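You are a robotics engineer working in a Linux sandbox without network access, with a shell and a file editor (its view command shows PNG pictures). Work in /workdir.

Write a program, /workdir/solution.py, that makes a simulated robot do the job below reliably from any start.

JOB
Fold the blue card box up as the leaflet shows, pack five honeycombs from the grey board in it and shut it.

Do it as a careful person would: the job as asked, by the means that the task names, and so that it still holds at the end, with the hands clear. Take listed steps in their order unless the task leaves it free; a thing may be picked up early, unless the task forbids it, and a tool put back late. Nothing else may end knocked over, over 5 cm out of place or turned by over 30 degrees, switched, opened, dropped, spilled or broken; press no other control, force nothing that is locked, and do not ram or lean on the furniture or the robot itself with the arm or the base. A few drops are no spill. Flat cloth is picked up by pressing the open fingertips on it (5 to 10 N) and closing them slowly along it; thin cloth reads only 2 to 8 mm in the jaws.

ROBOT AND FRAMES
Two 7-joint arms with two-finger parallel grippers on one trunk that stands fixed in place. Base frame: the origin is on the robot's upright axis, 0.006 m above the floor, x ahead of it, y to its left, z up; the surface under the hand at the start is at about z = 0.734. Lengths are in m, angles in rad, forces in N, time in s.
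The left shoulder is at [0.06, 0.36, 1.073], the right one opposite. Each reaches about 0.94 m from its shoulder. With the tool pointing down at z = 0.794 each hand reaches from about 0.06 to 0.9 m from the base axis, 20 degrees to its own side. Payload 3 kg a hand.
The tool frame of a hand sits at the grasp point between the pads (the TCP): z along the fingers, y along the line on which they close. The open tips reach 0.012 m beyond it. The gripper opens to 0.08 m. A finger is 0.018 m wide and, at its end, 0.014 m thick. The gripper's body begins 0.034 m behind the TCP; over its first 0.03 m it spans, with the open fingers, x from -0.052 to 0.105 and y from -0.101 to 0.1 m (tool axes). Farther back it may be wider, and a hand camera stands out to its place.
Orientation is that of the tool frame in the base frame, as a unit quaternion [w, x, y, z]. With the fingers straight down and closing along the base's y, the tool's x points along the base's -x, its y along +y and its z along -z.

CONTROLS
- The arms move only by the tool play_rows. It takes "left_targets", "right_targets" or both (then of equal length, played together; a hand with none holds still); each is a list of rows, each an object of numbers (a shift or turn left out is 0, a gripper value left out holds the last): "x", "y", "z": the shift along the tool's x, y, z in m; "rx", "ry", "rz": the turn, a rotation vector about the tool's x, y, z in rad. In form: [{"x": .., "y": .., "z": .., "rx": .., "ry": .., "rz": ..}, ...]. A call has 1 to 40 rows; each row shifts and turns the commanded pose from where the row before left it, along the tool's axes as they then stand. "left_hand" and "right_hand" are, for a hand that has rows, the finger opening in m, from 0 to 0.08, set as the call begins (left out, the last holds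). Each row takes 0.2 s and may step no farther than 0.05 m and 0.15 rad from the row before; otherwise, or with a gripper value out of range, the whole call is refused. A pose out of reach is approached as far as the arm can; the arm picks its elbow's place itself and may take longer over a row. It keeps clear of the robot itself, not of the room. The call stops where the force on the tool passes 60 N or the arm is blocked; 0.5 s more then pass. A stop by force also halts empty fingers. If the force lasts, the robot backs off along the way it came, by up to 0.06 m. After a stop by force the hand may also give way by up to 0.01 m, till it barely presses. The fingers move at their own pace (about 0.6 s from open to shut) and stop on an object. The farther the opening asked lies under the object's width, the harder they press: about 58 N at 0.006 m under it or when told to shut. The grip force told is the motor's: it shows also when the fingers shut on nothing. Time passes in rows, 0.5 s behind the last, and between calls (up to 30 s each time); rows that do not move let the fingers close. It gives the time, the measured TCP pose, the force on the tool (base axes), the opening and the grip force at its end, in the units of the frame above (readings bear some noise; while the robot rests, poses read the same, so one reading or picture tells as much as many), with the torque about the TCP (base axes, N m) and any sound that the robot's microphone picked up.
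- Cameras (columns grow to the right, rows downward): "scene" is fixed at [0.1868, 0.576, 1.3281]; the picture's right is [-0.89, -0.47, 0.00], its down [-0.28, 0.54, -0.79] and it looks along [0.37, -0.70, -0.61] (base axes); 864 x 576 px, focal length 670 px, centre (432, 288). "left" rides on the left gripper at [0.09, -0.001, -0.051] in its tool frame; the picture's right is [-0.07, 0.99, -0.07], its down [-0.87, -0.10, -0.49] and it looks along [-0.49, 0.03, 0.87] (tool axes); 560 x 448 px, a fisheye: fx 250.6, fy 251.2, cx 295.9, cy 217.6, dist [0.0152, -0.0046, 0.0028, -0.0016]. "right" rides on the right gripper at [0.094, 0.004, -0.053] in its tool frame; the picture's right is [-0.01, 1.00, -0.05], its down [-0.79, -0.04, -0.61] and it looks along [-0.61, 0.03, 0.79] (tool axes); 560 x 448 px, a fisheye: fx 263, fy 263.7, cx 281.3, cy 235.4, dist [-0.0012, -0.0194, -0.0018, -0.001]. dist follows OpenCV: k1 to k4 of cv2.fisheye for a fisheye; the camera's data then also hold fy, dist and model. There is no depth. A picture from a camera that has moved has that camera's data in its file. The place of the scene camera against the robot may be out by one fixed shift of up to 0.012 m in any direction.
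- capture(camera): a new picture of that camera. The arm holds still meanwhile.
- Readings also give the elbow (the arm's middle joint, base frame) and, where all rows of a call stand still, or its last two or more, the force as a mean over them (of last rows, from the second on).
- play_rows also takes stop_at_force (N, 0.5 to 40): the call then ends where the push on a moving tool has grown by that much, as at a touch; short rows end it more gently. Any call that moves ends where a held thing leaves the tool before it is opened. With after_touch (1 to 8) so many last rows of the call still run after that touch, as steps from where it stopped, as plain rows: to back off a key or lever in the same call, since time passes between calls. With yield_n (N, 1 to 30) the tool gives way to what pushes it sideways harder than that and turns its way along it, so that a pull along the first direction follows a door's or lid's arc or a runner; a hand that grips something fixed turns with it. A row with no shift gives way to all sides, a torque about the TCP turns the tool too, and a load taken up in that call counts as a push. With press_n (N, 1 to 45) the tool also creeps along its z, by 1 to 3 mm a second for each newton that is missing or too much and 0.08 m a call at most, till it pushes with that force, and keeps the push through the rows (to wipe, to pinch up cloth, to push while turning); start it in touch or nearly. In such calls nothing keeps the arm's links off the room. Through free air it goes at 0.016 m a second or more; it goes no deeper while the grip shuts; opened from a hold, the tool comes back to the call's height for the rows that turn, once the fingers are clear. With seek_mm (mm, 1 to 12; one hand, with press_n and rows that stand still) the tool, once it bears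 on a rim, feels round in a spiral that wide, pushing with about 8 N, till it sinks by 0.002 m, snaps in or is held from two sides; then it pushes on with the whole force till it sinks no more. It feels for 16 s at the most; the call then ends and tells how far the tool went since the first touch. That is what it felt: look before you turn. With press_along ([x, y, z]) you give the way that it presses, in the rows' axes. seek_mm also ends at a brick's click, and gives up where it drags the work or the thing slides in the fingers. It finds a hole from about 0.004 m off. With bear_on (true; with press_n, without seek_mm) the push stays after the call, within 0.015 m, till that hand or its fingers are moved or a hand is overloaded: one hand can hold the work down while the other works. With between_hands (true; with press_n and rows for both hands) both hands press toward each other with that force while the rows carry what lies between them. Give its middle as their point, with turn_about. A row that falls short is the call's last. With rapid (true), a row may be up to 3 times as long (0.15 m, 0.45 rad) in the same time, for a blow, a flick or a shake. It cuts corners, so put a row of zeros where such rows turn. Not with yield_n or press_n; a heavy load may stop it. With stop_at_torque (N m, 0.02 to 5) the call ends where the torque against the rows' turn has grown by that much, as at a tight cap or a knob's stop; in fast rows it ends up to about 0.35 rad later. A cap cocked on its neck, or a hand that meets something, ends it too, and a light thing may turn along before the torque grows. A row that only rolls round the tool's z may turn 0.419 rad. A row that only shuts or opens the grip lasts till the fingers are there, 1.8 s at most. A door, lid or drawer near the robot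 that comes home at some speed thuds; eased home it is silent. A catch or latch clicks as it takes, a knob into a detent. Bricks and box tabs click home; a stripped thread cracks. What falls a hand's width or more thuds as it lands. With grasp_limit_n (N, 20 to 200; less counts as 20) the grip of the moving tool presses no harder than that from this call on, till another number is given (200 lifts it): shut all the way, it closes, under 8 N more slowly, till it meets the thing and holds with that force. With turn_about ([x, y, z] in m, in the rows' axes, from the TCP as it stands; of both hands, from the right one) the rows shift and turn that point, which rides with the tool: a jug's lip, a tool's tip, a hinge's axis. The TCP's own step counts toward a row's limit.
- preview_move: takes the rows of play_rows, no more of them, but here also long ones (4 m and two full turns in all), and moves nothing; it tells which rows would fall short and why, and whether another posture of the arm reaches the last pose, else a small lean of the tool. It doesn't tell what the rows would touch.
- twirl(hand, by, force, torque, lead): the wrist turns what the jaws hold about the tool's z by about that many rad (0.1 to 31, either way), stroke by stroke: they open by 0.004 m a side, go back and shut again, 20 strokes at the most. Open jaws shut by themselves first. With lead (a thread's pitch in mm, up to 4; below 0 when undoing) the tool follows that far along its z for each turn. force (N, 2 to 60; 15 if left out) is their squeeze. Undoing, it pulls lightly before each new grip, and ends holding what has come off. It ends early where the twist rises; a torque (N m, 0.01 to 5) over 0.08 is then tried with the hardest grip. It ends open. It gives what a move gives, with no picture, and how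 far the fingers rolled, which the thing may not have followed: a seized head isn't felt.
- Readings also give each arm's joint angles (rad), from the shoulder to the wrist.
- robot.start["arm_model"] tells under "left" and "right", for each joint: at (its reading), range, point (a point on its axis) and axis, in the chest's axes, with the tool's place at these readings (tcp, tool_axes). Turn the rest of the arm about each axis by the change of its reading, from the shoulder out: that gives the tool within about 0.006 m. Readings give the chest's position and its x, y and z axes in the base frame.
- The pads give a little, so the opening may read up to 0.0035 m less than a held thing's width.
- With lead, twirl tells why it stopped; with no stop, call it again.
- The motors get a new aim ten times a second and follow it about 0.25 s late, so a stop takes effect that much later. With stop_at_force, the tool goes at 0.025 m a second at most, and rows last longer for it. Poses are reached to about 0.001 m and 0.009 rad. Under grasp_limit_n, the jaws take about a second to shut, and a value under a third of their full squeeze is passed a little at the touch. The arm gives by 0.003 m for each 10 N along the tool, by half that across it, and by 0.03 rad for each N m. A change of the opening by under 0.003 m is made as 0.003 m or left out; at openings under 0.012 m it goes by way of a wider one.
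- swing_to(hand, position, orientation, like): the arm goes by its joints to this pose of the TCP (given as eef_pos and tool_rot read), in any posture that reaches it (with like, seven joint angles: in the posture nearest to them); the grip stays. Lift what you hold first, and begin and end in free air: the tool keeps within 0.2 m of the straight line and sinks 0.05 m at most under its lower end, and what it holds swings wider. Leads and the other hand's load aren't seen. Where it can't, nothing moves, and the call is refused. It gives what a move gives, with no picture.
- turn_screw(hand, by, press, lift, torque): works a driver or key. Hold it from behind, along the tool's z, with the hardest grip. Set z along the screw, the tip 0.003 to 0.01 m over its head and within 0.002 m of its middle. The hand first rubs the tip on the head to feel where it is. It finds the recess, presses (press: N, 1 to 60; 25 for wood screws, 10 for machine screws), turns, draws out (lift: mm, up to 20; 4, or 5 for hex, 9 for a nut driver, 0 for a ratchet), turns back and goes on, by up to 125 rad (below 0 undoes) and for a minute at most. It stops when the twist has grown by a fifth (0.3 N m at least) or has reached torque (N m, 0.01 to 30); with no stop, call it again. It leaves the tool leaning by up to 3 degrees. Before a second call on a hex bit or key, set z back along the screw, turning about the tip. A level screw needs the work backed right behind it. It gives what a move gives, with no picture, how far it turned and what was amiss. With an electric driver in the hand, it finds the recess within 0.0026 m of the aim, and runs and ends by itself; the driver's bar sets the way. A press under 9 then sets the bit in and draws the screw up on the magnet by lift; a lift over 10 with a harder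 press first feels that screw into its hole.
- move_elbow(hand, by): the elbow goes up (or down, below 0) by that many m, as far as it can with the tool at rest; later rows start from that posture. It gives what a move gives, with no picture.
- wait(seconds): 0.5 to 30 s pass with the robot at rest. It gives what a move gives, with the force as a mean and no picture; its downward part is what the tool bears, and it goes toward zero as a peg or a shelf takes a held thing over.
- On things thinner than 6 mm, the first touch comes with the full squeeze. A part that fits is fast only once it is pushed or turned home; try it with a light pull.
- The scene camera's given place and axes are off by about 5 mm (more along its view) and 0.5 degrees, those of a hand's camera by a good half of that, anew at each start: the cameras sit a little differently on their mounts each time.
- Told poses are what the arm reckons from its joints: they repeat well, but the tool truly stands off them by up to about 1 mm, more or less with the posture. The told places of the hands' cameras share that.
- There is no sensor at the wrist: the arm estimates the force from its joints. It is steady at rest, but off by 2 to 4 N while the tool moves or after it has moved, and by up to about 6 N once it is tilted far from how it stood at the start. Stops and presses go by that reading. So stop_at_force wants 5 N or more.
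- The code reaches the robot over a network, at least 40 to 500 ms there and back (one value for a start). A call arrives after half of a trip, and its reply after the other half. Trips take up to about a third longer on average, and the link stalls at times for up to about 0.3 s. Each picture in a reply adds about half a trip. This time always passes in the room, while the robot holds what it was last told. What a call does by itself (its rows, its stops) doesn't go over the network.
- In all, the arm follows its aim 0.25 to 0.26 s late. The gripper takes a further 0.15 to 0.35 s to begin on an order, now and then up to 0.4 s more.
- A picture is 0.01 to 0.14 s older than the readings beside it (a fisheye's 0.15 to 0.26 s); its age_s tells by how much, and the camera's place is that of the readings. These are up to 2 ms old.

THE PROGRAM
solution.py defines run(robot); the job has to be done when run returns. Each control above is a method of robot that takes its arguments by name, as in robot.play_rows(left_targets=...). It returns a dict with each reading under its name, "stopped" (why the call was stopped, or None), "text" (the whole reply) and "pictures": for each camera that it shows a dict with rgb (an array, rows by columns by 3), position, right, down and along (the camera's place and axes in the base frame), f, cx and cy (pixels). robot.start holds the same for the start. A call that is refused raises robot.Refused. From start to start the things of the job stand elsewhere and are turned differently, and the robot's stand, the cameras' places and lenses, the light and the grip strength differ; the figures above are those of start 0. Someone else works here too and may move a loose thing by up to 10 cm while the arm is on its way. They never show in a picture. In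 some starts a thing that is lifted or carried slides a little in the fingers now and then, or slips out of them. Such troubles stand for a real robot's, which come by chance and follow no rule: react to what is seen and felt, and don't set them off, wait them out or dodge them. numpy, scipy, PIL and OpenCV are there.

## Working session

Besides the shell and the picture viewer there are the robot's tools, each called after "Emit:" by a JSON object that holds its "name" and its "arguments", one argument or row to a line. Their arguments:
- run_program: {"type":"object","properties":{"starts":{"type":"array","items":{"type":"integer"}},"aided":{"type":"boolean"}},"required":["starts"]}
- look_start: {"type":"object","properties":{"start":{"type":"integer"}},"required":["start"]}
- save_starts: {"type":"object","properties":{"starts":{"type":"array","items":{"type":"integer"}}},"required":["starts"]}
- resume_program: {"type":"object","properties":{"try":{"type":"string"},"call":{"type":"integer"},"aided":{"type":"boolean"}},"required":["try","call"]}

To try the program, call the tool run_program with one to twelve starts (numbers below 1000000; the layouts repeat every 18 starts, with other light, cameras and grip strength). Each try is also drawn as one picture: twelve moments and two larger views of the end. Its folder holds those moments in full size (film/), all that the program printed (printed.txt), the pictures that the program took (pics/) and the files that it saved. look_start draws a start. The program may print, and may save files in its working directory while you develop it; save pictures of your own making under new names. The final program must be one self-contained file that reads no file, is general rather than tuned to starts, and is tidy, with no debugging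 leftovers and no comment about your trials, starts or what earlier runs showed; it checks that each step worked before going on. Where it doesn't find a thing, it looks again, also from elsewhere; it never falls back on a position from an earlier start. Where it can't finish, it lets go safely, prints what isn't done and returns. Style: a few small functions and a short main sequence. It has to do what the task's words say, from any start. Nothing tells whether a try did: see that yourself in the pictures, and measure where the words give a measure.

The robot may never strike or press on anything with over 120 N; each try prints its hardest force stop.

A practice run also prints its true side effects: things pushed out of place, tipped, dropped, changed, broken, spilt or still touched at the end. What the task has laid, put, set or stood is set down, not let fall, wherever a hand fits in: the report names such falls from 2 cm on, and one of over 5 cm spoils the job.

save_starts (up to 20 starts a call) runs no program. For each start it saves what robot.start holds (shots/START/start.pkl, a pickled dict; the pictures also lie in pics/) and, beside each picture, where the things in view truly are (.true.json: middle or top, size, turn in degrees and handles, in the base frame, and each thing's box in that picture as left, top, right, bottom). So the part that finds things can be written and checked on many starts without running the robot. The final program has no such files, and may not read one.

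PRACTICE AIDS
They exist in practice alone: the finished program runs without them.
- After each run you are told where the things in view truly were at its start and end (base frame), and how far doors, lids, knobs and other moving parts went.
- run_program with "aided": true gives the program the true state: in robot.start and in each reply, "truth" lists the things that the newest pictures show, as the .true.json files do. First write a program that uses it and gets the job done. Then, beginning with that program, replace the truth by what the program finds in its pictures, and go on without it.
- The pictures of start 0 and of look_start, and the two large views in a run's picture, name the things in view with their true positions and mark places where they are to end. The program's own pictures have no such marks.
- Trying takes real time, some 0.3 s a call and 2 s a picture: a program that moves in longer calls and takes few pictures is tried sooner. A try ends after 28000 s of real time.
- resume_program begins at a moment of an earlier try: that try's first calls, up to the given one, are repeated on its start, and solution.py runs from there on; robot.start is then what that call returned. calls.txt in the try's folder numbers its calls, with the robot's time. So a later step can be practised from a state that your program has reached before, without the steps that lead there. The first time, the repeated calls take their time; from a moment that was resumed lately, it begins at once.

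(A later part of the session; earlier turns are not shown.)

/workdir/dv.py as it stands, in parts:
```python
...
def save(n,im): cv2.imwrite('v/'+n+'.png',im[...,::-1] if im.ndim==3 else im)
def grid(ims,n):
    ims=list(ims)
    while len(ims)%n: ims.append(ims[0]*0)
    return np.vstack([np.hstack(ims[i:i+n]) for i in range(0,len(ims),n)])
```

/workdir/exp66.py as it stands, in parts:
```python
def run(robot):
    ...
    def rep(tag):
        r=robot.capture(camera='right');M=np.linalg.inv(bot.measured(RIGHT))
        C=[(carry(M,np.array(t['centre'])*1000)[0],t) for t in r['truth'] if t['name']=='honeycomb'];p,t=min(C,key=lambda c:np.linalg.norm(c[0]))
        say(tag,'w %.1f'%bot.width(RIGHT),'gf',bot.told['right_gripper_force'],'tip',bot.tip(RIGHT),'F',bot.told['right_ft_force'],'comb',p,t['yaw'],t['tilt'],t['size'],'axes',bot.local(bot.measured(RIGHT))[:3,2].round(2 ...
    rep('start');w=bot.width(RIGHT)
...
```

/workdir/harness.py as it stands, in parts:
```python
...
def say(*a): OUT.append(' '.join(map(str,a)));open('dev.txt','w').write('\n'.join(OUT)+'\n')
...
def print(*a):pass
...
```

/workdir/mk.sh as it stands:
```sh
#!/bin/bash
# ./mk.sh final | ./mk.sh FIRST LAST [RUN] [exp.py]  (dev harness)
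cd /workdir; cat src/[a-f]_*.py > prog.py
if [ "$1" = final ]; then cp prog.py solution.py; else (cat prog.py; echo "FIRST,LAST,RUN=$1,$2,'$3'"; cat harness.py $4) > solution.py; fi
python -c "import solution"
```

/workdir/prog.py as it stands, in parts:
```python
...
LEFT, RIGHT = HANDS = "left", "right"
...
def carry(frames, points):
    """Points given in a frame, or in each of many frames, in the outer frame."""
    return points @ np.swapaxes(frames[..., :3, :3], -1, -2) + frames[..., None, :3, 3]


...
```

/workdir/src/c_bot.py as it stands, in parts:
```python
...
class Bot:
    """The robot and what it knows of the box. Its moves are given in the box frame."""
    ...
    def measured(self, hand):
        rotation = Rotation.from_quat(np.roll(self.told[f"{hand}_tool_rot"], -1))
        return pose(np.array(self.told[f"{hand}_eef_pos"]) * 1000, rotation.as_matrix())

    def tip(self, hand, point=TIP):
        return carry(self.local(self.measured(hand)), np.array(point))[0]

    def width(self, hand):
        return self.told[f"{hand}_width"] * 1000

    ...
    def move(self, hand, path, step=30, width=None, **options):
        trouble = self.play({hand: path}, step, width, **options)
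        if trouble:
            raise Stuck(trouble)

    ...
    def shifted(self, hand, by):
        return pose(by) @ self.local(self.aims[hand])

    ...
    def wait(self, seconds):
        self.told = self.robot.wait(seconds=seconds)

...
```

Emit:
{"name": "run_program", "arguments": {
  "starts": [129,130,132,133,134,135,136,138,139,141]
}}

```text
start 129: the program ran to its end; ended at 1437 s after 637 calls; force stops 0; side effects: none; picture: runs/069_start129/film.png
truly, at the start (base frame, m): blue card box middle [0.395, 0.293, 0.738], turned 9.0 degrees; honeycomb middle [0.647, -0.04, 0.765], turned -89.0 degrees; blue card box inside top [0.395, 0.294, 0.74], turned 9.0 degrees; honeycomb middle [0.628, 0.027, 0.765], turned -176.0 degrees; honeycomb middle [0.478, 0.017, 0.765], turned -140.0 degrees; honeycomb middle [0.5, -0.035, 0.765], turned -83.0 degrees; honeycomb middle [0.567, -0.013, 0.765], turned 64.0 degrees; grey board middle [0.562, 0.003, 0.747], turned 94.0 degrees; blue card box right side middle [0.498, 0.31, 0.738], turned to 0.0 degrees (shut 90.0, open 0.0); blue card box right back ear middle [0.481, 0.407, 0.738], turned to 0.0 degrees (shut 90.0, open 0.0); blue card box right front ear middle [0.514, 0.209, 0.738], turned to -0.0 degrees (shut 90.0, open 0.0); blue card box back wall middle [0.379, 0.391, 0.738], turned to -0.0 degrees (shut 90.0, open 0.0); blue card box right lid wing middle [0.456, 0.501, 0.738], turned to 0.0 degrees (shut 90.0, open 0.0); blue card box front wall middle [0.411, 0.195, 0.738], turned to -0.0 degrees (shut 90.0, open 0.0); blue card box lid middle [0.364, 0.483, 0.738], turned to 0.0 degrees (shut 90.0, open 0.0); blue card box inner wall middle [0.419, 0.144, 0.738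], turned to 0.0 degrees (shut 90.0, open 0.0)
truly, at the end (base frame, m): blue card box middle [0.425, 0.189, 0.738], turned -24.0 degrees; honeycomb middle [0.43, 0.195, 0.749], turned -83.0 degrees; blue card box inside top [0.426, 0.191, 0.74], turned -24.0 degrees; honeycomb middle [0.415, 0.239, 0.749], turned -141.0 degrees; honeycomb middle [0.469, 0.217, 0.749], turned 98.0 degrees; honeycomb middle [0.5, -0.035, 0.765], turned -83.0 degrees; honeycomb middle [0.478, 0.017, 0.765], turned -140.0 degrees; grey board middle [0.562, 0.003, 0.747], turned 94.0 degrees; blue card box lid flap middle [0.516, 0.395, 0.87], turned to 55.9 degrees (shut 90.0, open 0.0); blue card box right front ear middle [0.444, 0.101, 0.761], turned to 89.6 degrees (shut 90.0, open 0.0); blue card box wall top middle [0.395, 0.122, 0.783], turned to 89.8 degrees (shut 90.0, open 0.0); blue card box left lid wing middle [0.421, 0.367, 0.824], turned to 94.8 degrees (shut 90.0, open 0.0); blue card box front wall middle [0.394, 0.119, 0.761], turned to 89.4 degrees (shut 90.0, open 0.0); blue card box inner wall middle [0.397, 0.126, 0.761], turned to 89.3 degrees (shut 90.0, open 0.0); blue card box right side middle [0.5, 0.156, 0.761], turned to 90.2 degrees (shut 90.0, open 0.0); blue card box lid middle [0.494, 0.344, 0.809], turned to 0.2 degrees (shut 90.0, open 0.0)
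truly, parts that move: blue card box right side turns from 90 (shut) to 0 (open) degrees: 0 at the start, 0 to 146.5 on the way, 90.2 at the end; blue card box right back ear turns from 90 (shut) to 0 (open) degrees: 0 at the start, -27.9 to 153 on the way, 89.3 at the end; blue card box right front ear turns from 90 (shut) to 0 (open) degrees: -0 at the start, -27.9 to 134.8 on the way, 89.6 at the end; blue card box back wall turns from 90 (shut) to 0 (open) degrees: -0 at the start, -0.1 to 37.4 on the way, 37.2 at the end; blue card box right lid wing turns from 90 (shut) to 0 (open) degrees: 0 at the start, 0 to 158.2 on the way, 93.9 at the end; blue card box front wall turns from 90 (shut) to 0 (open) degrees: -0 at the start, -0 to 94.5 on the way, 89.4 at the end; blue card box lid turns from 90 (shut) to 0 (open) degrees: 0 at the start, -3.1 to 9.1 on the way, 0.2 at the end; blue card box inner wall turns from 90 (shut) to 0 (open) degrees: 0 at the start, 0 to 110 on the way, 89.3 at the end
Mishap: stopped in row 35 (right hand): the force on the tool changed by as much as was asked; the commanded pose now lies on the row's line, as far along as the tool got
Mishap: right hand out of reach, approached as far as the arm can
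Mishap: right hand out of reach, approached as far as the arm can
Mishap: right hand out of reach, approached as far as the arm can
Mishap: right hand out of reach, approached as far as the arm can
Mishap: right hand out of reach, approached as far as the arm can
Mishap: right hand out of reach, approached as far as the arm can
Mishap: right hand out of reach, approached as far as the arm can
Mishap: right hand out of reach, approached as far as the arm can
Mishap: right hand out of reach, approached as far as the arm can
Mishap: right hand out of reach, approached as far as the arm can
Mishap: right hand out of reach, approached as far as the arm can
Mishap: right hand out of reach, approached as far as the arm can
Not done (no success in 15 tries): pack the honeycombs; shut the box

start 130: the program ran to its end; ended at 1112 s after 499 calls; force stops 0; side effects: none; picture: runs/069_start130/film.png
truly, at the start (base frame, m): blue card box middle [0.573, -0.001, 0.736], turned 28.0 degrees; honeycomb middle [0.355, -0.406, 0.762], turned -58.0 degrees; blue card box inside top [0.572, 0.001, 0.737], turned 28.0 degrees; honeycomb middle [0.486, -0.268, 0.762], turned 77.0 degrees; honeycomb middle [0.434, -0.337, 0.762], turned 179.0 degrees; honeycomb middle [0.335, -0.356, 0.762], turned -44.0 degrees; honeycomb middle [0.519, -0.343, 0.762], turned -54.0 degrees; blue card box left side middle [0.481, -0.049, 0.736], turned to 0.0 degrees (shut 90.0, open 0.0); blue card box left back ear middle [0.435, 0.039, 0.736], turned to 0.0 degrees (shut 90.0, open 0.0); blue card box back wall middle [0.527, 0.087, 0.736], turned to -0.0 degrees (shut 90.0, open 0.0); blue card box front wall middle [0.619, -0.089, 0.736], turned to -0.0 degrees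 (shut 90.0, open 0.0); blue card box left front ear middle [0.528, -0.139, 0.736], turned to -0.0 degrees (shut 90.0, open 0.0); blue card box wall top middle [0.631, -0.111, 0.736], turned to -0.0 degrees (shut 90.0, open 0.0); blue card box right side middle [0.665, 0.048, 0.736], turned to 0.0 degrees (shut 90.0, open 0.0); blue card box inner wall middle [0.643, -0.134, 0.736], turned to 0.0 degrees (shut 90.0, open 0.0); blue card box right back ear middle [0.619, 0.135, 0.736], turned to 0.0 degrees (shut 90.0, open 0.0)
truly, at the end (base frame, m): blue card box middle [0.532, 0.071, 0.736], turned -9.0 degrees; blue card box wall top middle [0.521, -0.001, 0.781], turned to 87.0 degrees (shut 90.0, open 0.0); blue card box front wall middle [0.52, -0.005, 0.759], turned to 89.4 degrees (shut 90.0, open 0.0); blue card box inner wall middle [0.521, 0.002, 0.759], turned to 92.1 degrees (shut 90.0, open 0.0); blue card box lid flap middle [0.522, 0.007, 0.761], turned to 86.1 degrees (shut 90.0, open 0.0); blue card box lid middle [0.533, 0.078, 0.78], turned to 93.4 degrees (shut 90.0, open 0.0); blue card box back wall middle [0.544, 0.148, 0.759], turned to 87.3 degrees (shut 90.0, open 0.0); blue card box right side middle [0.613, 0.058, 0.759], turned to 89.6 degrees (shut 90.0, open 0.0); blue card box left side middle [0.451, 0.084, 0.759], turned to 89.8 degrees (shut 90.0, open 0.0); grey board middle [0.423, -0.339, 0.744], turned -65.0 degrees; box leaflet middle [0.935, -0.149, 0.867], turned -93.0 degrees
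truly, parts that move: blue card box left side turns from 90 (shut) to 0 (open) degrees: 0 at the start, 0 to 148.9 on the way, 89.8 at the end; blue card box left back ear turns from 90 (shut) to 0 (open) degrees: 0 at the start, -38 to 149.2 on the way, 89.4 at the end; blue card box back wall turns from 90 (shut) to 0 (open) degrees: -0 at the start, -0.2 to 90.6 on the way, 87.3 at the end; blue card box front wall turns from 90 (shut) to 0 (open) degrees: -0 at the start, -0 to 95.7 on the way, 89.4 at the end; blue card box left front ear turns from 90 (shut) to 0 (open) degrees: -0 at the start, -38 to 135.2 on the way, 89.6 at the end; blue card box wall top turns from 90 (shut) to 0 (open) degrees: -0 at the start, -0 to 100.3 on the way, 87 at the end; blue card box right side turns from 90 (shut) to 0 (open) degrees: 0 at the start, 0 to 145.1 on the way, 89.6 at the end; blue card box inner wall turns from 90 (shut) to 0 (open) degrees: 0 at the start, 0 to 110.4 on the way, 92.1 at the end
The box is folded, packed and shut.

start 132: the program ran to its end; ended at 1327 s after 559 calls; force stops 0; side effects: none; picture: runs/069_start132/film.png
truly, at the start (base frame, m): blue card box middle [0.462, 0.156, 0.736], turned 47.0 degrees; honeycomb middle [0.429, -0.228, 0.763], turned 73.0 degrees; blue card box inside top [0.461, 0.157, 0.737], turned 47.0 degrees; honeycomb middle [0.456, -0.114, 0.763], turned -36.0 degrees; honeycomb middle [0.453, -0.172, 0.763], turned -73.0 degrees; honeycomb middle [0.507, -0.223, 0.763], turned 71.0 degrees; honeycomb middle [0.381, -0.114, 0.763], turned 97.0 degrees; grey board middle [0.444, -0.165, 0.744], turned 9.0 degrees; blue card box right side middle [0.534, 0.232, 0.736], turned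 to 0.0 degrees (shut 90.0, open 0.0); blue card box right front ear middle [0.608, 0.161, 0.736], turned to -0.0 degrees (shut 90.0, open 0.0); blue card box right back ear middle [0.462, 0.299, 0.736], turned to 0.0 degrees (shut 90.0, open 0.0); blue card box left front ear middle [0.465, 0.01, 0.736], turned to -0.0 degrees (shut 90.0, open 0.0); blue card box front wall middle [0.534, 0.088, 0.736], turned to -0.0 degrees (shut 90.0, open 0.0); blue card box wall top middle [0.553, 0.07, 0.736], turned to -0.0 degrees (shut 90.0, open 0.0); blue card box inner wall middle [0.572, 0.052, 0.736], turned to 0.0 degrees (shut 90.0, open 0.0); blue card box back wall middle [0.39, 0.224, 0.736], turned to -0.0 degrees (shut 90.0, open 0.0)
truly, at the end (base frame, m): blue card box middle [0.541, 0.088, 0.736], turned -9.0 degrees; blue card box wall top middle [0.53, 0.015, 0.781], turned to 89.2 degrees (shut 90.0, open 0.0); blue card box front wall middle [0.53, 0.012, 0.758], turned to 89.3 degrees (shut 90.0, open 0.0); blue card box lid flap middle [0.531, 0.023, 0.762], turned to 86.5 degrees (shut 90.0, open 0.0); blue card box inner wall middle [0.531, 0.019, 0.759], turned to 89.9 degrees (shut 90.0, open 0.0); grey board middle [0.444, -0.165, 0.744], turned 9.0 degrees; blue card box lid middle [0.542, 0.095, 0.78], turned to 93.0 degrees (shut 90.0, open 0.0); blue card box back wall middle [0.553, 0.165, 0.758], turned to 87.2 degrees (shut 90.0, open 0.0); blue card box right side middle [0.621, 0.076, 0.758], turned to 90.3 degrees (shut 90.0, open 0.0); blue card box left lid wing middle [0.467, 0.103, 0.763], turned to 94.1 degrees (shut 90.0, open 0.0); blue card box left side middle [0.46, 0.1, 0.758], turned to 89.3 degrees (shut 90.0, open 0.0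); box leaflet middle [0.902, 0.066, 0.867], turned -82.0 degrees
truly, parts that move: blue card box right side turns from 90 (shut) to 0 (open) degrees: 0 at the start, 0 to 144 on the way, 90.3 at the end; blue card box right front ear turns from 90 (shut) to 0 (open) degrees: -0 at the start, -22.3 to 131.2 on the way, 89.6 at the end; blue card box right back ear turns from 90 (shut) to 0 (open) degrees: 0 at the start, -22.2 to 151.9 on the way, 89.4 at the end; blue card box left front ear turns from 90 (shut) to 0 (open) degrees: -0 at the start, -27.9 to 132 on the way, 89.6 at the end; blue card box front wall turns from 90 (shut) to 0 (open) degrees: -0 at the start, -0 to 94.7 on the way, 89.3 at the end; blue card box wall top turns from 90 (shut) to 0 (open) degrees: -0 at the start, -0 to 100.3 on the way, 89.2 at the end; blue card box inner wall turns from 90 (shut) to 0 (open) degrees: 0 at the start, 0 to 108.8 on the way, 89.9 at the end; blue card box back wall turns from 90 (shut) to 0 (open) degrees: -0 at the start, -0.1 to 90.5 on the way, 87.2 at the end
Mishap: the finger came down on the card, not beside it
Mishap: no honeycomb is between the fingers
The box is folded, packed and shut.

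start 133: the program ran to its end; ended at 1056 s after 486 calls; force stops 0; side effects: none; picture: runs/069_start133/film.png
truly, at the start (base frame, m): blue card box middle [0.548, 0.087, 0.738], turned -98.0 degrees; honeycomb middle [0.594, -0.185, 0.764], turned -106.0 degrees; blue card box inside top [0.549, 0.087, 0.74], turned -98.0 degrees; honeycomb middle [0.64, -0.232, 0.764], turned -148.0 degrees; honeycomb middle [0.591, -0.26, 0.764], turned -140.0 degrees; honeycomb middle [0.563, -0.137, 0.764], turned -118.0 degrees; honeycomb middle [0.626, -0.103, 0.764], turned -133.0 degrees; blue card box left back ear middle [0.66, 0.177, 0.738], turned to 0.0 degrees (shut 90.0, open 0.0); blue card box back wall middle [0.646, 0.074, 0.738], turned to -0.0 degrees (shut 90.0, open 0.0); blue card box left side middle [0.562, 0.19, 0.738], turned to 0.0 degrees (shut 90.0, open 0.0); blue card box left lid wing middle [0.755, 0.154, 0.738], turned to 0.0 degrees (shut 90.0, open 0.0); blue card box lid middle [0.739, 0.061, 0.738], turned to 0.0 degrees (shut 90.0, open 0.0); blue card box left front ear middle [0.461, 0.204, 0.738], turned to -0.0 degrees (shut 90.0, open 0.0); blue card box right back ear middle [0.631, -0.029, 0.738], turned to 0.0 degrees (shut 90.0, open 0.0); blue card box front wall middle [0.449, 0.101, 0.738], turned to -0.0 degrees (shut 90.0, open 0.0); blue card box right side middle [0.534, -0.016, 0.738], turned to 0.0 degrees (shut 90.0, open 0.0)
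truly, at the end (base frame, m): blue card box wall top middle [0.525, -0.003, 0.783], turned to 86.2 degrees (shut 90.0, open 0.0); blue card box front wall middle [0.524, -0.006, 0.761], turned to 89.4 degrees (shut 90.0, open 0.0); blue card box lid flap middle [0.526, 0.005, 0.766], turned to 87.1 degrees (shut 90.0, open 0.0); blue card box inner wall middle [0.525, 0.001, 0.761], turned to 92.9 degrees (shut 90.0, open 0.0); grey board middle [0.618, -0.177, 0.745], turned -171.0 degrees; blue card box lid middle [0.536, 0.077, 0.784], turned to 92.3 degrees (shut 90.0, open 0.0); blue card box back wall middle [0.547, 0.147, 0.761], turned to 87.1 degrees (shut 90.0, open 0.0); blue card box right side middle [0.616, 0.058, 0.761], turned to 89.5 degrees (shut 90.0, open 0.0); blue card box left side middle [0.455, 0.082, 0.761], turned to 89.5 degrees (shut 90.0, open 0.0)
truly, parts that move: blue card box left back ear turns from 90 (shut) to 0 (open) degrees: 0 at the start, -27.9 to 150.3 on the way, 89.3 at the end; blue card box back wall turns from 90 (shut) to 0 (open) degrees: -0 at the start, -0.1 to 90.5 on the way, 87.1 at the end; blue card box left side turns from 90 (shut) to 0 (open) degrees: 0 at the start, 0 to 146.5 on the way, 89.5 at the end; blue card box left lid wing turns from 90 (shut) to 0 (open) degrees: 0 at the start, 0 to 157.7 on the way, 93.4 at the end; blue card box lid turns from 90 (shut) to 0 (open) degrees: 0 at the start, -3.2 to 92.4 on the way, 92.3 at the end; blue card box left front ear turns from 90 (shut) to 0 (open) degrees: -0 at the start, -27.9 to 133.9 on the way, 89.6 at the end; blue card box right back ear turns from 90 (shut) to 0 (open) degrees: 0 at the start, -25.4 to 151.8 on the way, 89.3 at the end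; blue card box front wall turns from 90 (shut) to 0 (open) degrees: -0 at the start, -0 to 95.6 on the way, 89.4 at the end
The box is folded, packed and shut.

start 134: the program ran to its end; ended at 1184 s after 510 calls; force stops 0; side effects: none; picture: runs/069_start134/film.png
truly, at the start (base frame, m): blue card box middle [0.67, 0.211, 0.746], turned -18.0 degrees; honeycomb middle [0.703, -0.108, 0.771], turned 71.0 degrees; blue card box inside top [0.671, 0.212, 0.747], turned -18.0 degrees; honeycomb middle [0.628, -0.212, 0.771], turned 5.0 degrees; honeycomb middle [0.622, -0.142, 0.771], turned -43.0 degrees; honeycomb middle [0.65, -0.095, 0.771], turned 71.0 degrees; honeycomb middle [0.562, -0.17, 0.771], turned -12.0 degrees; blue card box left front ear middle [0.54, 0.145, 0.746], turned to -0.0 degrees (shut 90.0, open 0.0); blue card box front wall middle [0.64, 0.116, 0.746], turned to -0.0 degrees (shut 90.0, open 0.0); blue card box left side middle [0.571, 0.242, 0.746], turned to 0.0 degrees (shut 90.0, open 0.0); blue card box wall top middle [0.632, 0.091, 0.746], turned to -0.0 degrees (shut 90.0, open 0.0); blue card box inner wall middle [0.624, 0.067, 0.746], turned to 0.0 degrees (shut 90.0, open 0.0); grey board middle [0.643, -0.155, 0.754], turned -36.0 degrees; blue card box left back ear middle [0.601, 0.336, 0.746], turned to 0.0 degrees (shut 90.0, open 0.0); blue card box right front ear middle [0.738, 0.082, 0.746], turned to -0.0 degrees (shut 90.0, open 0.0); blue card box back wall middle [0.7, 0.305, 0.746], turned to -0.0 degrees (shut 90.0, open 0.0)
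truly, at the end (base frame, m): blue card box middle [0.572, 0.07, 0.746], turned -9.0 degrees; blue card box wall top middle [0.561, -0.003, 0.791], turned to 90.3 degrees (shut 90.0, open 0.0); blue card box front wall middle [0.561, -0.006, 0.769], turned to 89.3 degrees (shut 90.0, open 0.0); blue card box lid flap middle [0.562, 0.005, 0.772], turned to 86.5 degrees (shut 90.0, open 0.0); blue card box inner wall middle [0.562, 0.001, 0.769], turned to 88.8 degrees (shut 90.0, open 0.0); grey board middle [0.643, -0.155, 0.754], turned -36.0 degrees; blue card box lid middle [0.573, 0.077, 0.791], turned to 93.0 degrees (shut 90.0, open 0.0); blue card box back wall middle [0.584, 0.147, 0.769], turned to 87.2 degrees (shut 90.0, open 0.0); blue card box right side middle [0.653, 0.057, 0.769], turned to 89.6 degrees (shut 90.0, open 0.0); blue card box left side middle [0.492, 0.082, 0.769], turned to 89.2 degrees (shut 90.0, open 0.0)
truly, parts that move: blue card box left front ear turns from 90 (shut) to 0 (open) degrees: -0 at the start, -27.9 to 133.9 on the way, 89.6 at the end; blue card box front wall turns from 90 (shut) to 0 (open) degrees: -0 at the start, -0 to 93.9 on the way, 89.3 at the end; blue card box left side turns from 90 (shut) to 0 (open) degrees: 0 at the start, 0 to 146.5 on the way, 89.2 at the end; blue card box wall top turns from 90 (shut) to 0 (open) degrees: -0 at the start, -0 to 98.8 on the way, 90.3 at the end; blue card box inner wall turns from 90 (shut) to 0 (open) degrees: 0 at the start, 0 to 102.8 on the way, 88.8 at the end; blue card box left back ear turns from 90 (shut) to 0 (open) degrees: 0 at the start, -27.9 to 150.5 on the way, 89.3 at the end; blue card box right front ear turns from 90 (shut) to 0 (open) degrees: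 -0 at the start, -27.9 to 134.7 on the way, 89.6 at the end; blue card box back wall turns from 90 (shut) to 0 (open) degrees: -0 at the start, -0.1 to 90.6 on the way, 87.2 at the end
The box is folded, packed and shut.

start 135: the program ran to its end; ended at 1251 s after 649 calls; force stops 0; side effects: none; picture: runs/069_start135/film.png
truly, at the start (base frame, m): blue card box middle [0.51, 0.278, 0.743], turned -75.0 degrees; honeycomb middle [0.582, -0.042, 0.767], turned 155.0 degrees; blue card box inside top [0.511, 0.278, 0.745], turned -75.0 degrees; honeycomb middle [0.444, -0.069, 0.767], turned 62.0 degrees; honeycomb middle [0.485, -0.12, 0.767], turned -80.0 degrees; honeycomb middle [0.511, -0.043, 0.767], turned 165.0 degrees; honeycomb middle [0.561, 0.006, 0.767], turned 97.0 degrees; blue card box back wall middle [0.605, 0.304, 0.743], turned to -0.0 degrees (shut 90.0, open 0.0); blue card box right back ear middle [0.633, 0.204, 0.743], turned to 0.0 degrees (shut 90.0, open 0.0); blue card box lid middle [0.696, 0.329, 0.743], turned to 0.0 degrees (shut 90.0, open 0.0); blue card box right side middle [0.538, 0.177, 0.743], turned to 0.0 degrees (shut 90.0, open 0.0); blue card box right lid wing middle [0.724, 0.239, 0.743], turned to 0.0 degrees (shut 90.0, open 0.0); blue card box left back ear middle [0.577, 0.404, 0.743], turned to 0.0 degrees (shut 90.0, open 0.0); blue card box left lid wing middle [0.674, 0.42, 0.743], turned to 0.0 degrees (shut 90.0, open 0.0); blue card box left side middle [0.482, 0.378, 0.743], turned to 0.0 degrees (shut 90.0, open 0.0); grey board middle [0.526, -0.058, 0.75], turned 134.0 degrees
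truly, at the end (base frame, m): blue card box wall top middle [0.415, 0.094, 0.788], turned to 84.6 degrees (shut 90.0, open 0.0); grey board middle [0.526, -0.057, 0.75], turned 134.0 degrees; blue card box front wall middle [0.414, 0.091, 0.766], turned to 89.4 degrees (shut 90.0, open 0.0); blue card box lid flap middle [0.419, 0.102, 0.769], turned to 86.5 degrees (shut 90.0, open 0.0); blue card box inner wall middle [0.417, 0.097, 0.767], turned to 94.5 degrees (shut 90.0, open 0.0); blue card box right lid wing middle [0.515, 0.137, 0.771], turned to 94.0 degrees (shut 90.0, open 0.0); blue card box right side middle [0.519, 0.131, 0.766], turned to 89.6 degrees (shut 90.0, open 0.0); blue card box lid middle [0.446, 0.168, 0.788], turned to 93.0 degrees (shut 90.0, open 0.0); blue card box left back ear middle [0.42, 0.251, 0.766], turned to 89.3 degrees (shut 90.0, open 0.0); blue card box back wall middle [0.473, 0.234, 0.766], turned to 87.2 degrees (shut 90.0, open 0.0); blue card box left lid wing middle [0.375, 0.195, 0.771], turned to 93.6 degrees (shut 90.0, open 0.0); blue card box left side middle [0.368, 0.193, 0.766], turned to 89.2 degrees (shut 90.0, open 0.0)
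truly, parts that move: blue card box back wall turns from 90 (shut) to 0 (open) degrees: -0 at the start, -0.1 to 90.5 on the way, 87.2 at the end; blue card box right back ear turns from 90 (shut) to 0 (open) degrees: 0 at the start, -25.7 to 152.6 on the way, 89.4 at the end; blue card box lid turns from 90 (shut) to 0 (open) degrees: 0 at the start, -2.9 to 93 on the way, 93 at the end; blue card box right side turns from 90 (shut) to 0 (open) degrees: 0 at the start, 0 to 145.3 on the way, 89.6 at the end; blue card box right lid wing turns from 90 (shut) to 0 (open) degrees: 0 at the start, 0 to 158.8 on the way, 94 at the end; blue card box left back ear turns from 90 (shut) to 0 (open) degrees: 0 at the start, -27.9 to 149.8 on the way, 89.3 at the end; blue card box left lid wing turns from 90 (shut) to 0 (open) degrees: 0 at the start, 0 to 158.1 on the way, 93.6 at the end; blue card box left side turns from 90 (shut) to 0 (open) degrees: 0 at the start, 0 to 146.5 on the way, 89.2 at the end
Mishap: right hand out of reach, approached as far as the arm can
Mishap: right hand out of reach, approached as far as the arm can
Mishap: right hand out of reach, approached as far as the arm can
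Mishap: right hand out of reach, approached as far as the arm can
Mishap: right hand out of reach, approached as far as the arm can
Mishap: right hand out of reach, approached as far as the arm can
The box is folded, packed and shut.

start 136: the program ran to its end; ended at 216 s after 102 calls; force stops 0; side effects: none; picture: runs/069_start136/film.png
truly, at the start (base frame, m): blue card box middle [0.441, 0.193, 0.732], turned -48.0 degrees; honeycomb middle [0.529, -0.134, 0.758], turned -65.0 degrees; blue card box inside top [0.442, 0.194, 0.734], turned -48.0 degrees; honeycomb middle [0.624, -0.266, 0.758], turned 51.0 degrees; honeycomb middle [0.675, -0.164, 0.758], turned 49.0 degrees; honeycomb middle [0.562, -0.198, 0.758], turned -147.0 degrees; honeycomb middle [0.496, -0.206, 0.758], turned -105.0 degrees; blue card box right side middle [0.51, 0.115, 0.732], turned to 0.0 degrees (shut 90.0, open 0.0); blue card box right back ear middle [0.584, 0.18, 0.732], turned to 0.0 degrees (shut 90.0, open 0.0); blue card box back wall middle [0.515, 0.259, 0.732], turned to -0.0 degrees (shut 90.0, open 0.0); grey board middle [0.586, -0.204, 0.74], turned 80.0 degrees; blue card box right lid wing middle [0.65, 0.252, 0.732], turned to 0.0 degrees (shut 90.0, open 0.0); blue card box right front ear middle [0.434, 0.047, 0.732], turned to -0.0 degrees (shut 90.0, open 0.0); blue card box lid middle [0.586, 0.321, 0.732], turned to 0.0 degrees (shut 90.0, open 0.0); blue card box front wall middle [0.367, 0.127, 0.732], turned to -0.0 degrees (shut 90.0, open 0.0); blue card box wall top middle [0.347, 0.11, 0.732], turned to -0.0 degrees (shut 90.0, open 0.0)
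truly, at the end (base frame, m): blue card box middle [0.535, 0.137, 0.733], turned -40.0 degrees; honeycomb middle [0.529, -0.134, 0.758], turned -65.0 degrees; blue card box inside top [0.536, 0.139, 0.734], turned -40.0 degrees; honeycomb middle [0.624, -0.266, 0.758], turned 51.0 degrees; honeycomb middle [0.675, -0.164, 0.758], turned 49.0 degrees; honeycomb middle [0.562, -0.198, 0.758], turned -147.0 degrees; honeycomb middle [0.496, -0.206, 0.758], turned -105.0 degrees; blue card box right front ear middle [0.549, -0.007, 0.733], turned to 0.4 degrees (shut 90.0, open 0.0); blue card box left lid wing middle [0.589, 0.348, 0.732], turned to -0.0 degrees (shut 90.0, open 0.0); blue card box left back ear middle [0.519, 0.28, 0.733], turned to 0.2 degrees (shut 90.0, open 0.0); blue card box wall top middle [0.454, 0.042, 0.733], turned to -0.0 degrees (shut 90.0, open 0.0); blue card box inner wall middle [0.438, 0.022, 0.733], turned to -0.0 degrees (shut 90.0, open 0.0); blue card box front wall middle [0.471, 0.061, 0.733], turned to 0.0 degrees (shut 90.0, open 0.0); blue card box right side middle [0.615, 0.07, 0.733], turned to 0.0 degrees (shut 90.0, open 0.0); blue card box lid middle [0.66, 0.285, 0.733], turned to -0.0 degrees (shut 90.0, open 0.0); grey board middle [0.586, -0.204, 0.74], turned 80.0 degrees
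truly, parts that move: blue card box right side turns from 90 (shut) to 0 (open) degrees: 0 at the start, 0 to 0 on the way, 0 at the end; blue card box right back ear turns from 90 (shut) to 0 (open) degrees: 0 at the start, 0 to 0 on the way, 0 at the end; blue card box back wall turns from 90 (shut) to 0 (open) degrees: -0 at the start, -0 to -0 on the way, 0 at the end; blue card box right lid wing turns from 90 (shut) to 0 (open) degrees: 0 at the start, 0 to 0.1 on the way, 0.1 at the end; blue card box right front ear turns from 90 (shut) to 0 (open) degrees: -0 at the start, -0 to 0.5 on the way, 0.4 at the end; blue card box lid turns from 90 (shut) to 0 (open) degrees: 0 at the start, 0 to 0 on the way, -0 at the end; blue card box front wall turns from 90 (shut) to 0 (open) degrees: -0 at the start, -0 to -0 on the way, 0 at the end; blue card box wall top turns from 90 (shut) to 0 (open) degrees: -0 at the start, -0 to -0 on the way, -0 at the end
Not done (no success in 3 tries): lay it ready; fold the right side; fold the left side; fold the left back ear and right back ear; fold the left front ear and right front ear; fold the front; fold the flap; fold the back and flap; fold the left wing; fold the right wing; fold the flap; fold the back and flap; pack the honeycombs; shut the box

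start 138: the program ran to its end; ended at 1240 s after 499 calls; force stops 0; side effects: none; picture: runs/069_start138/film.png
truly, at the start (base frame, m): blue card box middle [0.539, 0.004, 0.749], turned -115.0 degrees; honeycomb middle [0.541, -0.218, 0.775], turned -80.0 degrees; blue card box inside top [0.54, 0.003, 0.75], turned -115.0 degrees; honeycomb middle [0.614, -0.287, 0.775], turned -58.0 degrees; honeycomb middle [0.494, -0.35, 0.775], turned -166.0 degrees; honeycomb middle [0.505, -0.298, 0.775], turned -133.0 degrees; honeycomb middle [0.459, -0.284, 0.775], turned 2.0 degrees; blue card box front wall middle [0.449, 0.046, 0.749], turned to -0.0 degrees (shut 90.0, open 0.0); blue card box wall top middle [0.426, 0.058, 0.749], turned to -0.0 degrees (shut 90.0, open 0.0); blue card box right side middle [0.494, -0.09, 0.749], turned to 0.0 degrees (shut 90.0, open 0.0); blue card box right front ear middle [0.402, -0.046, 0.749], turned to -0.0 degrees (shut 90.0, open 0.0); blue card box inner wall middle [0.403, 0.068, 0.749], turned to 0.0 degrees (shut 90.0, open 0.0); blue card box left side middle [0.584, 0.098, 0.749], turned to 0.0 degrees (shut 90.0, open 0.0); blue card box left front ear middle [0.492, 0.141, 0.749], turned to -0.0 degrees (shut 90.0, open 0.0); blue card box back wall middle [0.629, -0.039, 0.749], turned to -0.0 degrees (shut 90.0, open 0.0); blue card box right back ear middle [0.583, -0.133, 0.749], turned to 0.0 degrees (shut 90.0, open 0.0)
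truly, at the end (base frame, m): blue card box middle [0.536, 0.069, 0.749], turned -9.0 degrees; blue card box wall top middle [0.524, -0.003, 0.794], turned to 88.1 degrees (shut 90.0, open 0.0); blue card box front wall middle [0.524, -0.007, 0.771], turned to 89.3 degrees (shut 90.0, open 0.0); blue card box lid flap middle [0.526, 0.005, 0.776], turned to 86.7 degrees (shut 90.0, open 0.0); blue card box inner wall middle [0.525, 0.001, 0.772], turned to 91.0 degrees (shut 90.0, open 0.0); blue card box lid middle [0.538, 0.076, 0.794], turned to 92.8 degrees (shut 90.0, open 0.0); blue card box back wall middle [0.549, 0.146, 0.771], turned to 87.2 degrees (shut 90.0, open 0.0); blue card box right side middle [0.617, 0.056, 0.771], turned to 89.9 degrees (shut 90.0, open 0.0); blue card box left side middle [0.456, 0.083, 0.771], turned to 89.6 degrees (shut 90.0, open 0.0); grey board middle [0.531, -0.29, 0.756], turned 125.0 degrees
truly, parts that move: blue card box front wall turns from 90 (shut) to 0 (open) degrees: -0 at the start, -0 to 96.5 on the way, 89.3 at the end; blue card box wall top turns from 90 (shut) to 0 (open) degrees: -0 at the start, -0 to 98.4 on the way, 88.1 at the end; blue card box right side turns from 90 (shut) to 0 (open) degrees: 0 at the start, 0 to 145.1 on the way, 89.9 at the end; blue card box right front ear turns from 90 (shut) to 0 (open) degrees: -0 at the start, -25.2 to 136 on the way, 89.6 at the end; blue card box inner wall turns from 90 (shut) to 0 (open) degrees: 0 at the start, 0 to 109.6 on the way, 91 at the end; blue card box left side turns from 90 (shut) to 0 (open) degrees: 0 at the start, 0 to 147.3 on the way, 89.6 at the end; blue card box left front ear turns from 90 (shut) to 0 (open) degrees: -0 at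 the start, -31.2 to 133.9 on the way, 89.6 at the end; blue card box back wall turns from 90 (shut) to 0 (open) degrees: -0 at the start, -0.1 to 90.5 on the way, 87.2 at the end
The box is folded, packed and shut.

start 139: the program ran to its end; ended at 1181 s after 500 calls; force stops 0; side effects: none; picture: runs/069_start139/film.png
truly, at the start (base frame, m): blue card box middle [0.506, -0.126, 0.743], turned -140.0 degrees; honeycomb middle [0.42, -0.413, 0.769], turned 78.0 degrees; blue card box inside top [0.507, -0.127, 0.745], turned -140.0 degrees; honeycomb middle [0.413, -0.332, 0.769], turned -133.0 degrees; honeycomb middle [0.372, -0.286, 0.769], turned 105.0 degrees; honeycomb middle [0.504, -0.358, 0.769], turned 15.0 degrees; honeycomb middle [0.331, -0.322, 0.769], turned -27.0 degrees; blue card box left front ear middle [0.521, 0.019, 0.743], turned to -0.0 degrees (shut 90.0, open 0.0); grey board middle [0.403, -0.346, 0.751], turned -127.0 degrees; blue card box front wall middle [0.443, -0.049, 0.743], turned to -0.0 degrees (shut 90.0, open 0.0); blue card box wall top middle [0.426, -0.029, 0.743], turned to -0.0 degrees (shut 90.0, open 0.0); blue card box inner wall middle [0.41, -0.009, 0.743], turned to 0.0 degrees (shut 90.0, open 0.0); blue card box left side middle [0.586, -0.059, 0.743], turned to 0.0 degrees (shut 90.0, open 0.0); blue card box right lid wing middle [0.558, -0.337, 0.743], turned to 0.0 degrees (shut 90.0, open 0.0); blue card box right front ear middle [0.361, -0.113, 0.743], turned to -0.0 degrees (shut 90.0, open 0.0); blue card box right back ear middle [0.488, -0.268, 0.743], turned to 0.0 degrees (shut 90.0, open 0.0)
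truly, at the end (base frame, m): blue card box middle [0.533, 0.07, 0.743], turned -9.0 degrees; blue card box wall top middle [0.522, -0.003, 0.789], turned to 90.5 degrees (shut 90.0, open 0.0); blue card box front wall middle [0.521, -0.006, 0.766], turned to 89.3 degrees (shut 90.0, open 0.0); blue card box lid flap middle [0.523, 0.005, 0.77], turned to 86.7 degrees (shut 90.0, open 0.0); blue card box inner wall middle [0.522, 0.001, 0.766], turned to 88.6 degrees (shut 90.0, open 0.0); blue card box lid middle [0.534, 0.077, 0.788], turned to 92.8 degrees (shut 90.0, open 0.0); blue card box back wall middle [0.545, 0.146, 0.766], turned to 87.2 degrees (shut 90.0, open 0.0); blue card box right side middle [0.614, 0.057, 0.766], turned to 89.5 degrees (shut 90.0, open 0.0); blue card box left lid wing middle [0.459, 0.085, 0.771], turned to 93.8 degrees (shut 90.0, open 0.0); blue card box left side middle [0.452, 0.082, 0.766], turned to 89.8 degrees (shut 90.0, open 0.0); grey board middle [0.403, -0.346, 0.751], turned -127.0 degrees
truly, parts that move: blue card box left front ear turns from 90 (shut) to 0 (open) degrees: -0 at the start, -38.2 to 135.1 on the way, 89.6 at the end; blue card box front wall turns from 90 (shut) to 0 (open) degrees: -0 at the start, -0 to 94.7 on the way, 89.3 at the end; blue card box wall top turns from 90 (shut) to 0 (open) degrees: -0 at the start, -0 to 99.5 on the way, 90.5 at the end; blue card box inner wall turns from 90 (shut) to 0 (open) degrees: 0 at the start, 0 to 106.5 on the way, 88.6 at the end; blue card box left side turns from 90 (shut) to 0 (open) degrees: 0 at the start, 0 to 149 on the way, 89.8 at the end; blue card box right lid wing turns from 90 (shut) to 0 (open) degrees: 0 at the start, 0 to 157.4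 on the way, 93.2 at the end; blue card box right front ear turns from 90 (shut) to 0 (open) degrees: -0 at the start, -27.8 to 134.2 on the way, 89.6 at the end; blue card box right back ear turns from 90 (shut) to 0 (open) degrees: 0 at the start, -27.8 to 154.4 on the way, 89.4 at the end
The box is folded, packed and shut.

start 141: the program ran to its end; ended at 1465 s after 698 calls; force stops 2, the hardest at 60 N; side effects: none; picture: runs/069_start141/film.png
truly, at the start (base frame, m): blue card box middle [0.441, 0.294, 0.742], turned -21.0 degrees; honeycomb middle [0.539, -0.089, 0.768], turned 153.0 degrees; blue card box inside top [0.441, 0.295, 0.743], turned -21.0 degrees; honeycomb middle [0.475, -0.083, 0.768], turned 99.0 degrees; honeycomb middle [0.459, 0.022, 0.768], turned 76.0 degrees; honeycomb middle [0.495, -0.143, 0.768], turned -42.0 degrees; honeycomb middle [0.379, -0.042, 0.768], turned 148.0 degrees; blue card box right back ear middle [0.573, 0.348, 0.742], turned to 0.0 degrees (shut 90.0, open 0.0); blue card box back wall middle [0.476, 0.386, 0.742], turned to -0.0 degrees (shut 90.0, open 0.0); blue card box right lid wing middle [0.599, 0.443, 0.742], turned to 0.0 degrees (shut 90.0, open 0.0); blue card box right side middle [0.538, 0.256, 0.742], turned to 0.0 degrees (shut 90.0, open 0.0); blue card box lid middle [0.51, 0.474, 0.742], turned to 0.0 degrees (shut 90.0, open 0.0); blue card box left back ear middle [0.379, 0.423, 0.742], turned to 0.0 degrees (shut 90.0, open 0.0); blue card box left lid wing middle [0.423, 0.511, 0.742], turned to 0.0 degrees (shut 90.0, open 0.0); grey board middle [0.468, -0.07, 0.75], turned -140.0 degrees; blue card box left side middle [0.343, 0.331, 0.742],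 turned to 0.0 degrees (shut 90.0, open 0.0)
truly, at the end (base frame, m): blue card box middle [0.436, 0.176, 0.742], turned -25.0 degrees; honeycomb middle [0.437, 0.18, 0.768], turned 156.0 degrees; blue card box inside top [0.437, 0.177, 0.743], turned -25.0 degrees; honeycomb middle [0.437, 0.18, 0.752], turned 36.0 degrees; honeycomb middle [0.426, 0.226, 0.752], turned -143.0 degrees; honeycomb middle [0.48, 0.202, 0.752], turned 95.0 degrees; honeycomb middle [0.397, 0.16, 0.752], turned -25.0 degrees; blue card box lid flap middle [0.533, 0.38, 0.873], turned to 54.8 degrees (shut 90.0, open 0.0); blue card box left lid wing middle [0.437, 0.354, 0.827], turned to 94.6 degrees (shut 90.0, open 0.0); blue card box lid middle [0.509, 0.329, 0.812], turned to 0.2 degrees (shut 90.0, open 0.0); grey board middle [0.468, -0.07, 0.75], turned -140.0 degrees; blue card box wall top middle [0.405, 0.109, 0.787], turned to 92.2 degrees (shut 90.0, open 0.0); blue card box front wall middle [0.403, 0.106, 0.764], turned to 89.4 degrees (shut 90.0, open 0.0); blue card box inner wall middle [0.406, 0.113, 0.764], turned to 86.9 degrees (shut 90.0, open 0.0); blue card box right lid wing middle [0.574, 0.289, 0.827], turned to 94.1 degrees (shut 90.0, open 0.0); blue card box left back ear middle [0.417, 0.267, 0.764], turned to 87.3 degrees (shut 90.0, open 0.0)
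truly, parts that move: blue card box right back ear turns from 90 (shut) to 0 (open) degrees: 0 at the start, -29.3 to 151.3 on the way, 88.5 at the end; blue card box back wall turns from 90 (shut) to 0 (open) degrees: -0 at the start, -0.1 to 37.1 on the way, 37 at the end; blue card box right lid wing turns from 90 (shut) to 0 (open) degrees: 0 at the start, 0 to 158.7 on the way, 94.1 at the end; blue card box right side turns from 90 (shut) to 0 (open) degrees: 0 at the start, 0 to 147 on the way, 89.8 at the end; blue card box lid turns from 90 (shut) to 0 (open) degrees: 0 at the start, -2.6 to 8.8 on the way, 0.2 at the end; blue card box left back ear turns from 90 (shut) to 0 (open) degrees: 0 at the start, -41.6 to 148.9 on the way, 87.3 at the end; blue card box left lid wing turns from 90 (shut) to 0 (open) degrees: 0 at the start, 0 to 159.4 on the way, 94.6 at the end; blue card box left side turns from 90 (shut) to 0 (open) degrees: 0 at the start, 0 to 149.8 on the way, 89.4 at the end
Mishap: no honeycomb is between the fingers
Mishap: no honeycomb is between the fingers
Mishap: no honeycomb is between the fingers
Mishap: no honeycomb is between the fingers
Mishap: stopped in row 22 (right hand): the force on the tool passed its limit at 60 N (the readings are from after the stop); the commanded pose is now the measured one
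Mishap: no honeycomb is between the fingers
Mishap: no honeycomb is between the fingers
Mishap: no honeycomb is between the fingers
Mishap: no honeycomb is between the fingers
Mishap: stopped in row 21 (right hand): the force on the tool passed its limit at 60 N (the readings are from after the stop); the commanded pose is now the measured one
Not done (no success in 15 tries): pack the honeycombs; shut the box
```

```bash
cd /workdir; cat > t46.py <<'E'
"peer pictures of an unaided try: RUN START A B"
import cv2,glob,sys,pv
from dv import *
run,st,a,b=sys.argv[1],*map(int,sys.argv[2:]);ims=[]
fs=[f for f in sorted(glob.glob(f'runs/{run}_start{st}/pics/*_right.png')) if a<int(f.split('/')[-1][:3])<b and not glob.glob(f[:-13]+f'{int(f[-13:-10])-1:03d}_scene.png')]
for f in fs[:28]:
    im=pv.rs(cv2.imread(f)[50:400,90:470,::-1],170,156).copy();cv2.putText(im,f[-13:-10],(2,14),0,.5,(255,0,0),2);ims.append(im)
while len(ims)%7:ims.append(ims[0]*0)
save('a',grid(ims,7))
E
python t46.py 069 141 385 700
```

```text
(no output)
```

View /workdir/v/a.png

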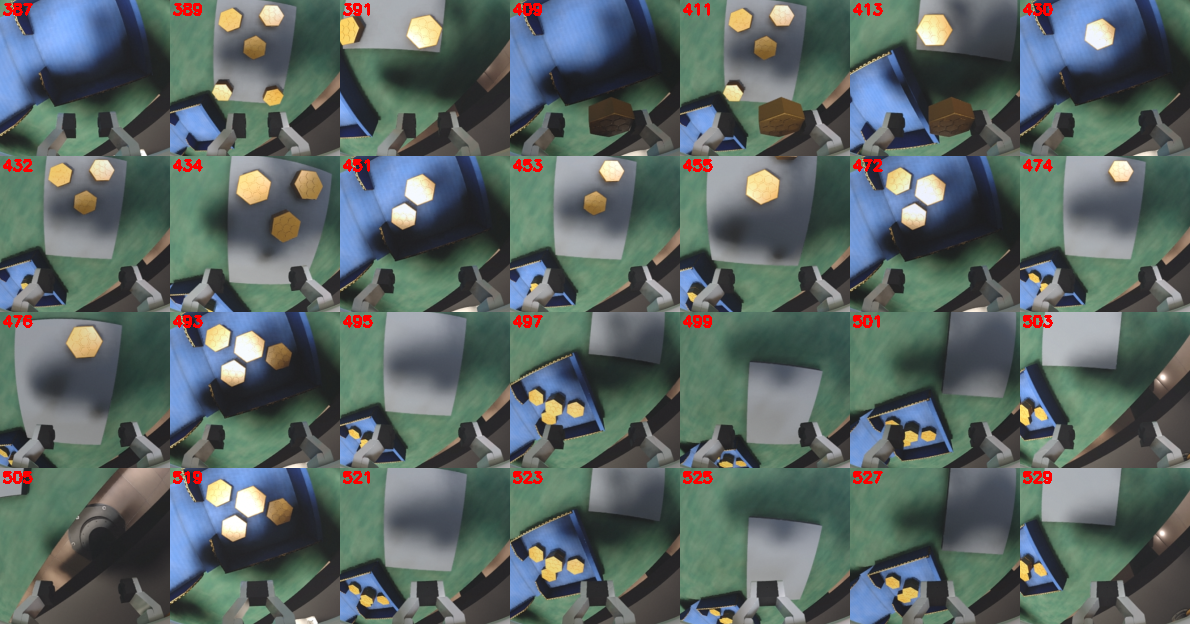

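```bash
cd /workdir; cat > t47.py <<'E'
import glob,sys
run,st,n=sys.argv[1:]
ps=sorted(glob.glob(f'runs/{run}_start{st}/pics/*.png'));C=[l.split() for l in open(f'runs/{run}_start{st}/calls.txt')];caps=[c[0] for c in C if c[-1]=='capture']
k=[i for i,p in enumerate(ps) if f'/{n}_' in p][0];c=int(caps[k-len(ps)]);print(' '.join(f'{x[0]}:{x[1]}:{x[-1][0]}' for x in C if x[0].isdigit() and c<=int(x[0])<c+14))
E
python t47.py 069 141 391
cat > exp70.py <<'E'
def run(robot):
    bot=Bot(robot);bot.place=np.array([436,176,740.5,-25.])
    def rep(tag):
        r=robot.capture(camera='right');M=np.linalg.inv(bot.measured(RIGHT))
        C=[(carry(M,np.array(t['centre'])*1000)[0],t) for t in r['truth'] if t['name']=='honeycomb'];p,t=min(C,key=lambda c:np.linalg.norm(c[0]))
        say(tag,'w %.1f'%bot.width(RIGHT),'tip',bot.tip(RIGHT),'F',bot.told['right_ft_force'],'comb',p,t['yaw'],t['tilt'],bot.told['stopped'] and bot.told['stopped'][:70])
    rep('start');w=bot.width(RIGHT)
    bot.move(RIGHT,[bot.shifted(RIGHT,.5*Z)]*4,width=w+12);rep('open')
    bot.move(RIGHT,bot.shifted(RIGHT,14*Z),15);rep('up')
    bot.move(RIGHT,[bot.shifted(RIGHT,.5*Z)]*4,width=w+24);rep('open')
    bot.wait(5);rep('wait')
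    bot.move(RIGHT,bot.shifted(RIGHT,-14*Z),5);rep('down')
    for i in range(5):bot.move(RIGHT,bot.shifted(RIGHT,-Z),1);rep('down1')
    bot.move(RIGHT,bot.shifted(RIGHT,18*Z),15);rep('up')
E
./mk.sh 0 0 x exp70.py
```

```text
359:798.4:c 360:802.6:p 361:806.3:p 362:807.4:p 363:810.1:p 364:813.6:p 365:818.4:p 366:820.5:p 367:823.0:p 368:824.1:p 369:825.7:p 370:827.8:p 371:827.9:c 372:828.2:c
```

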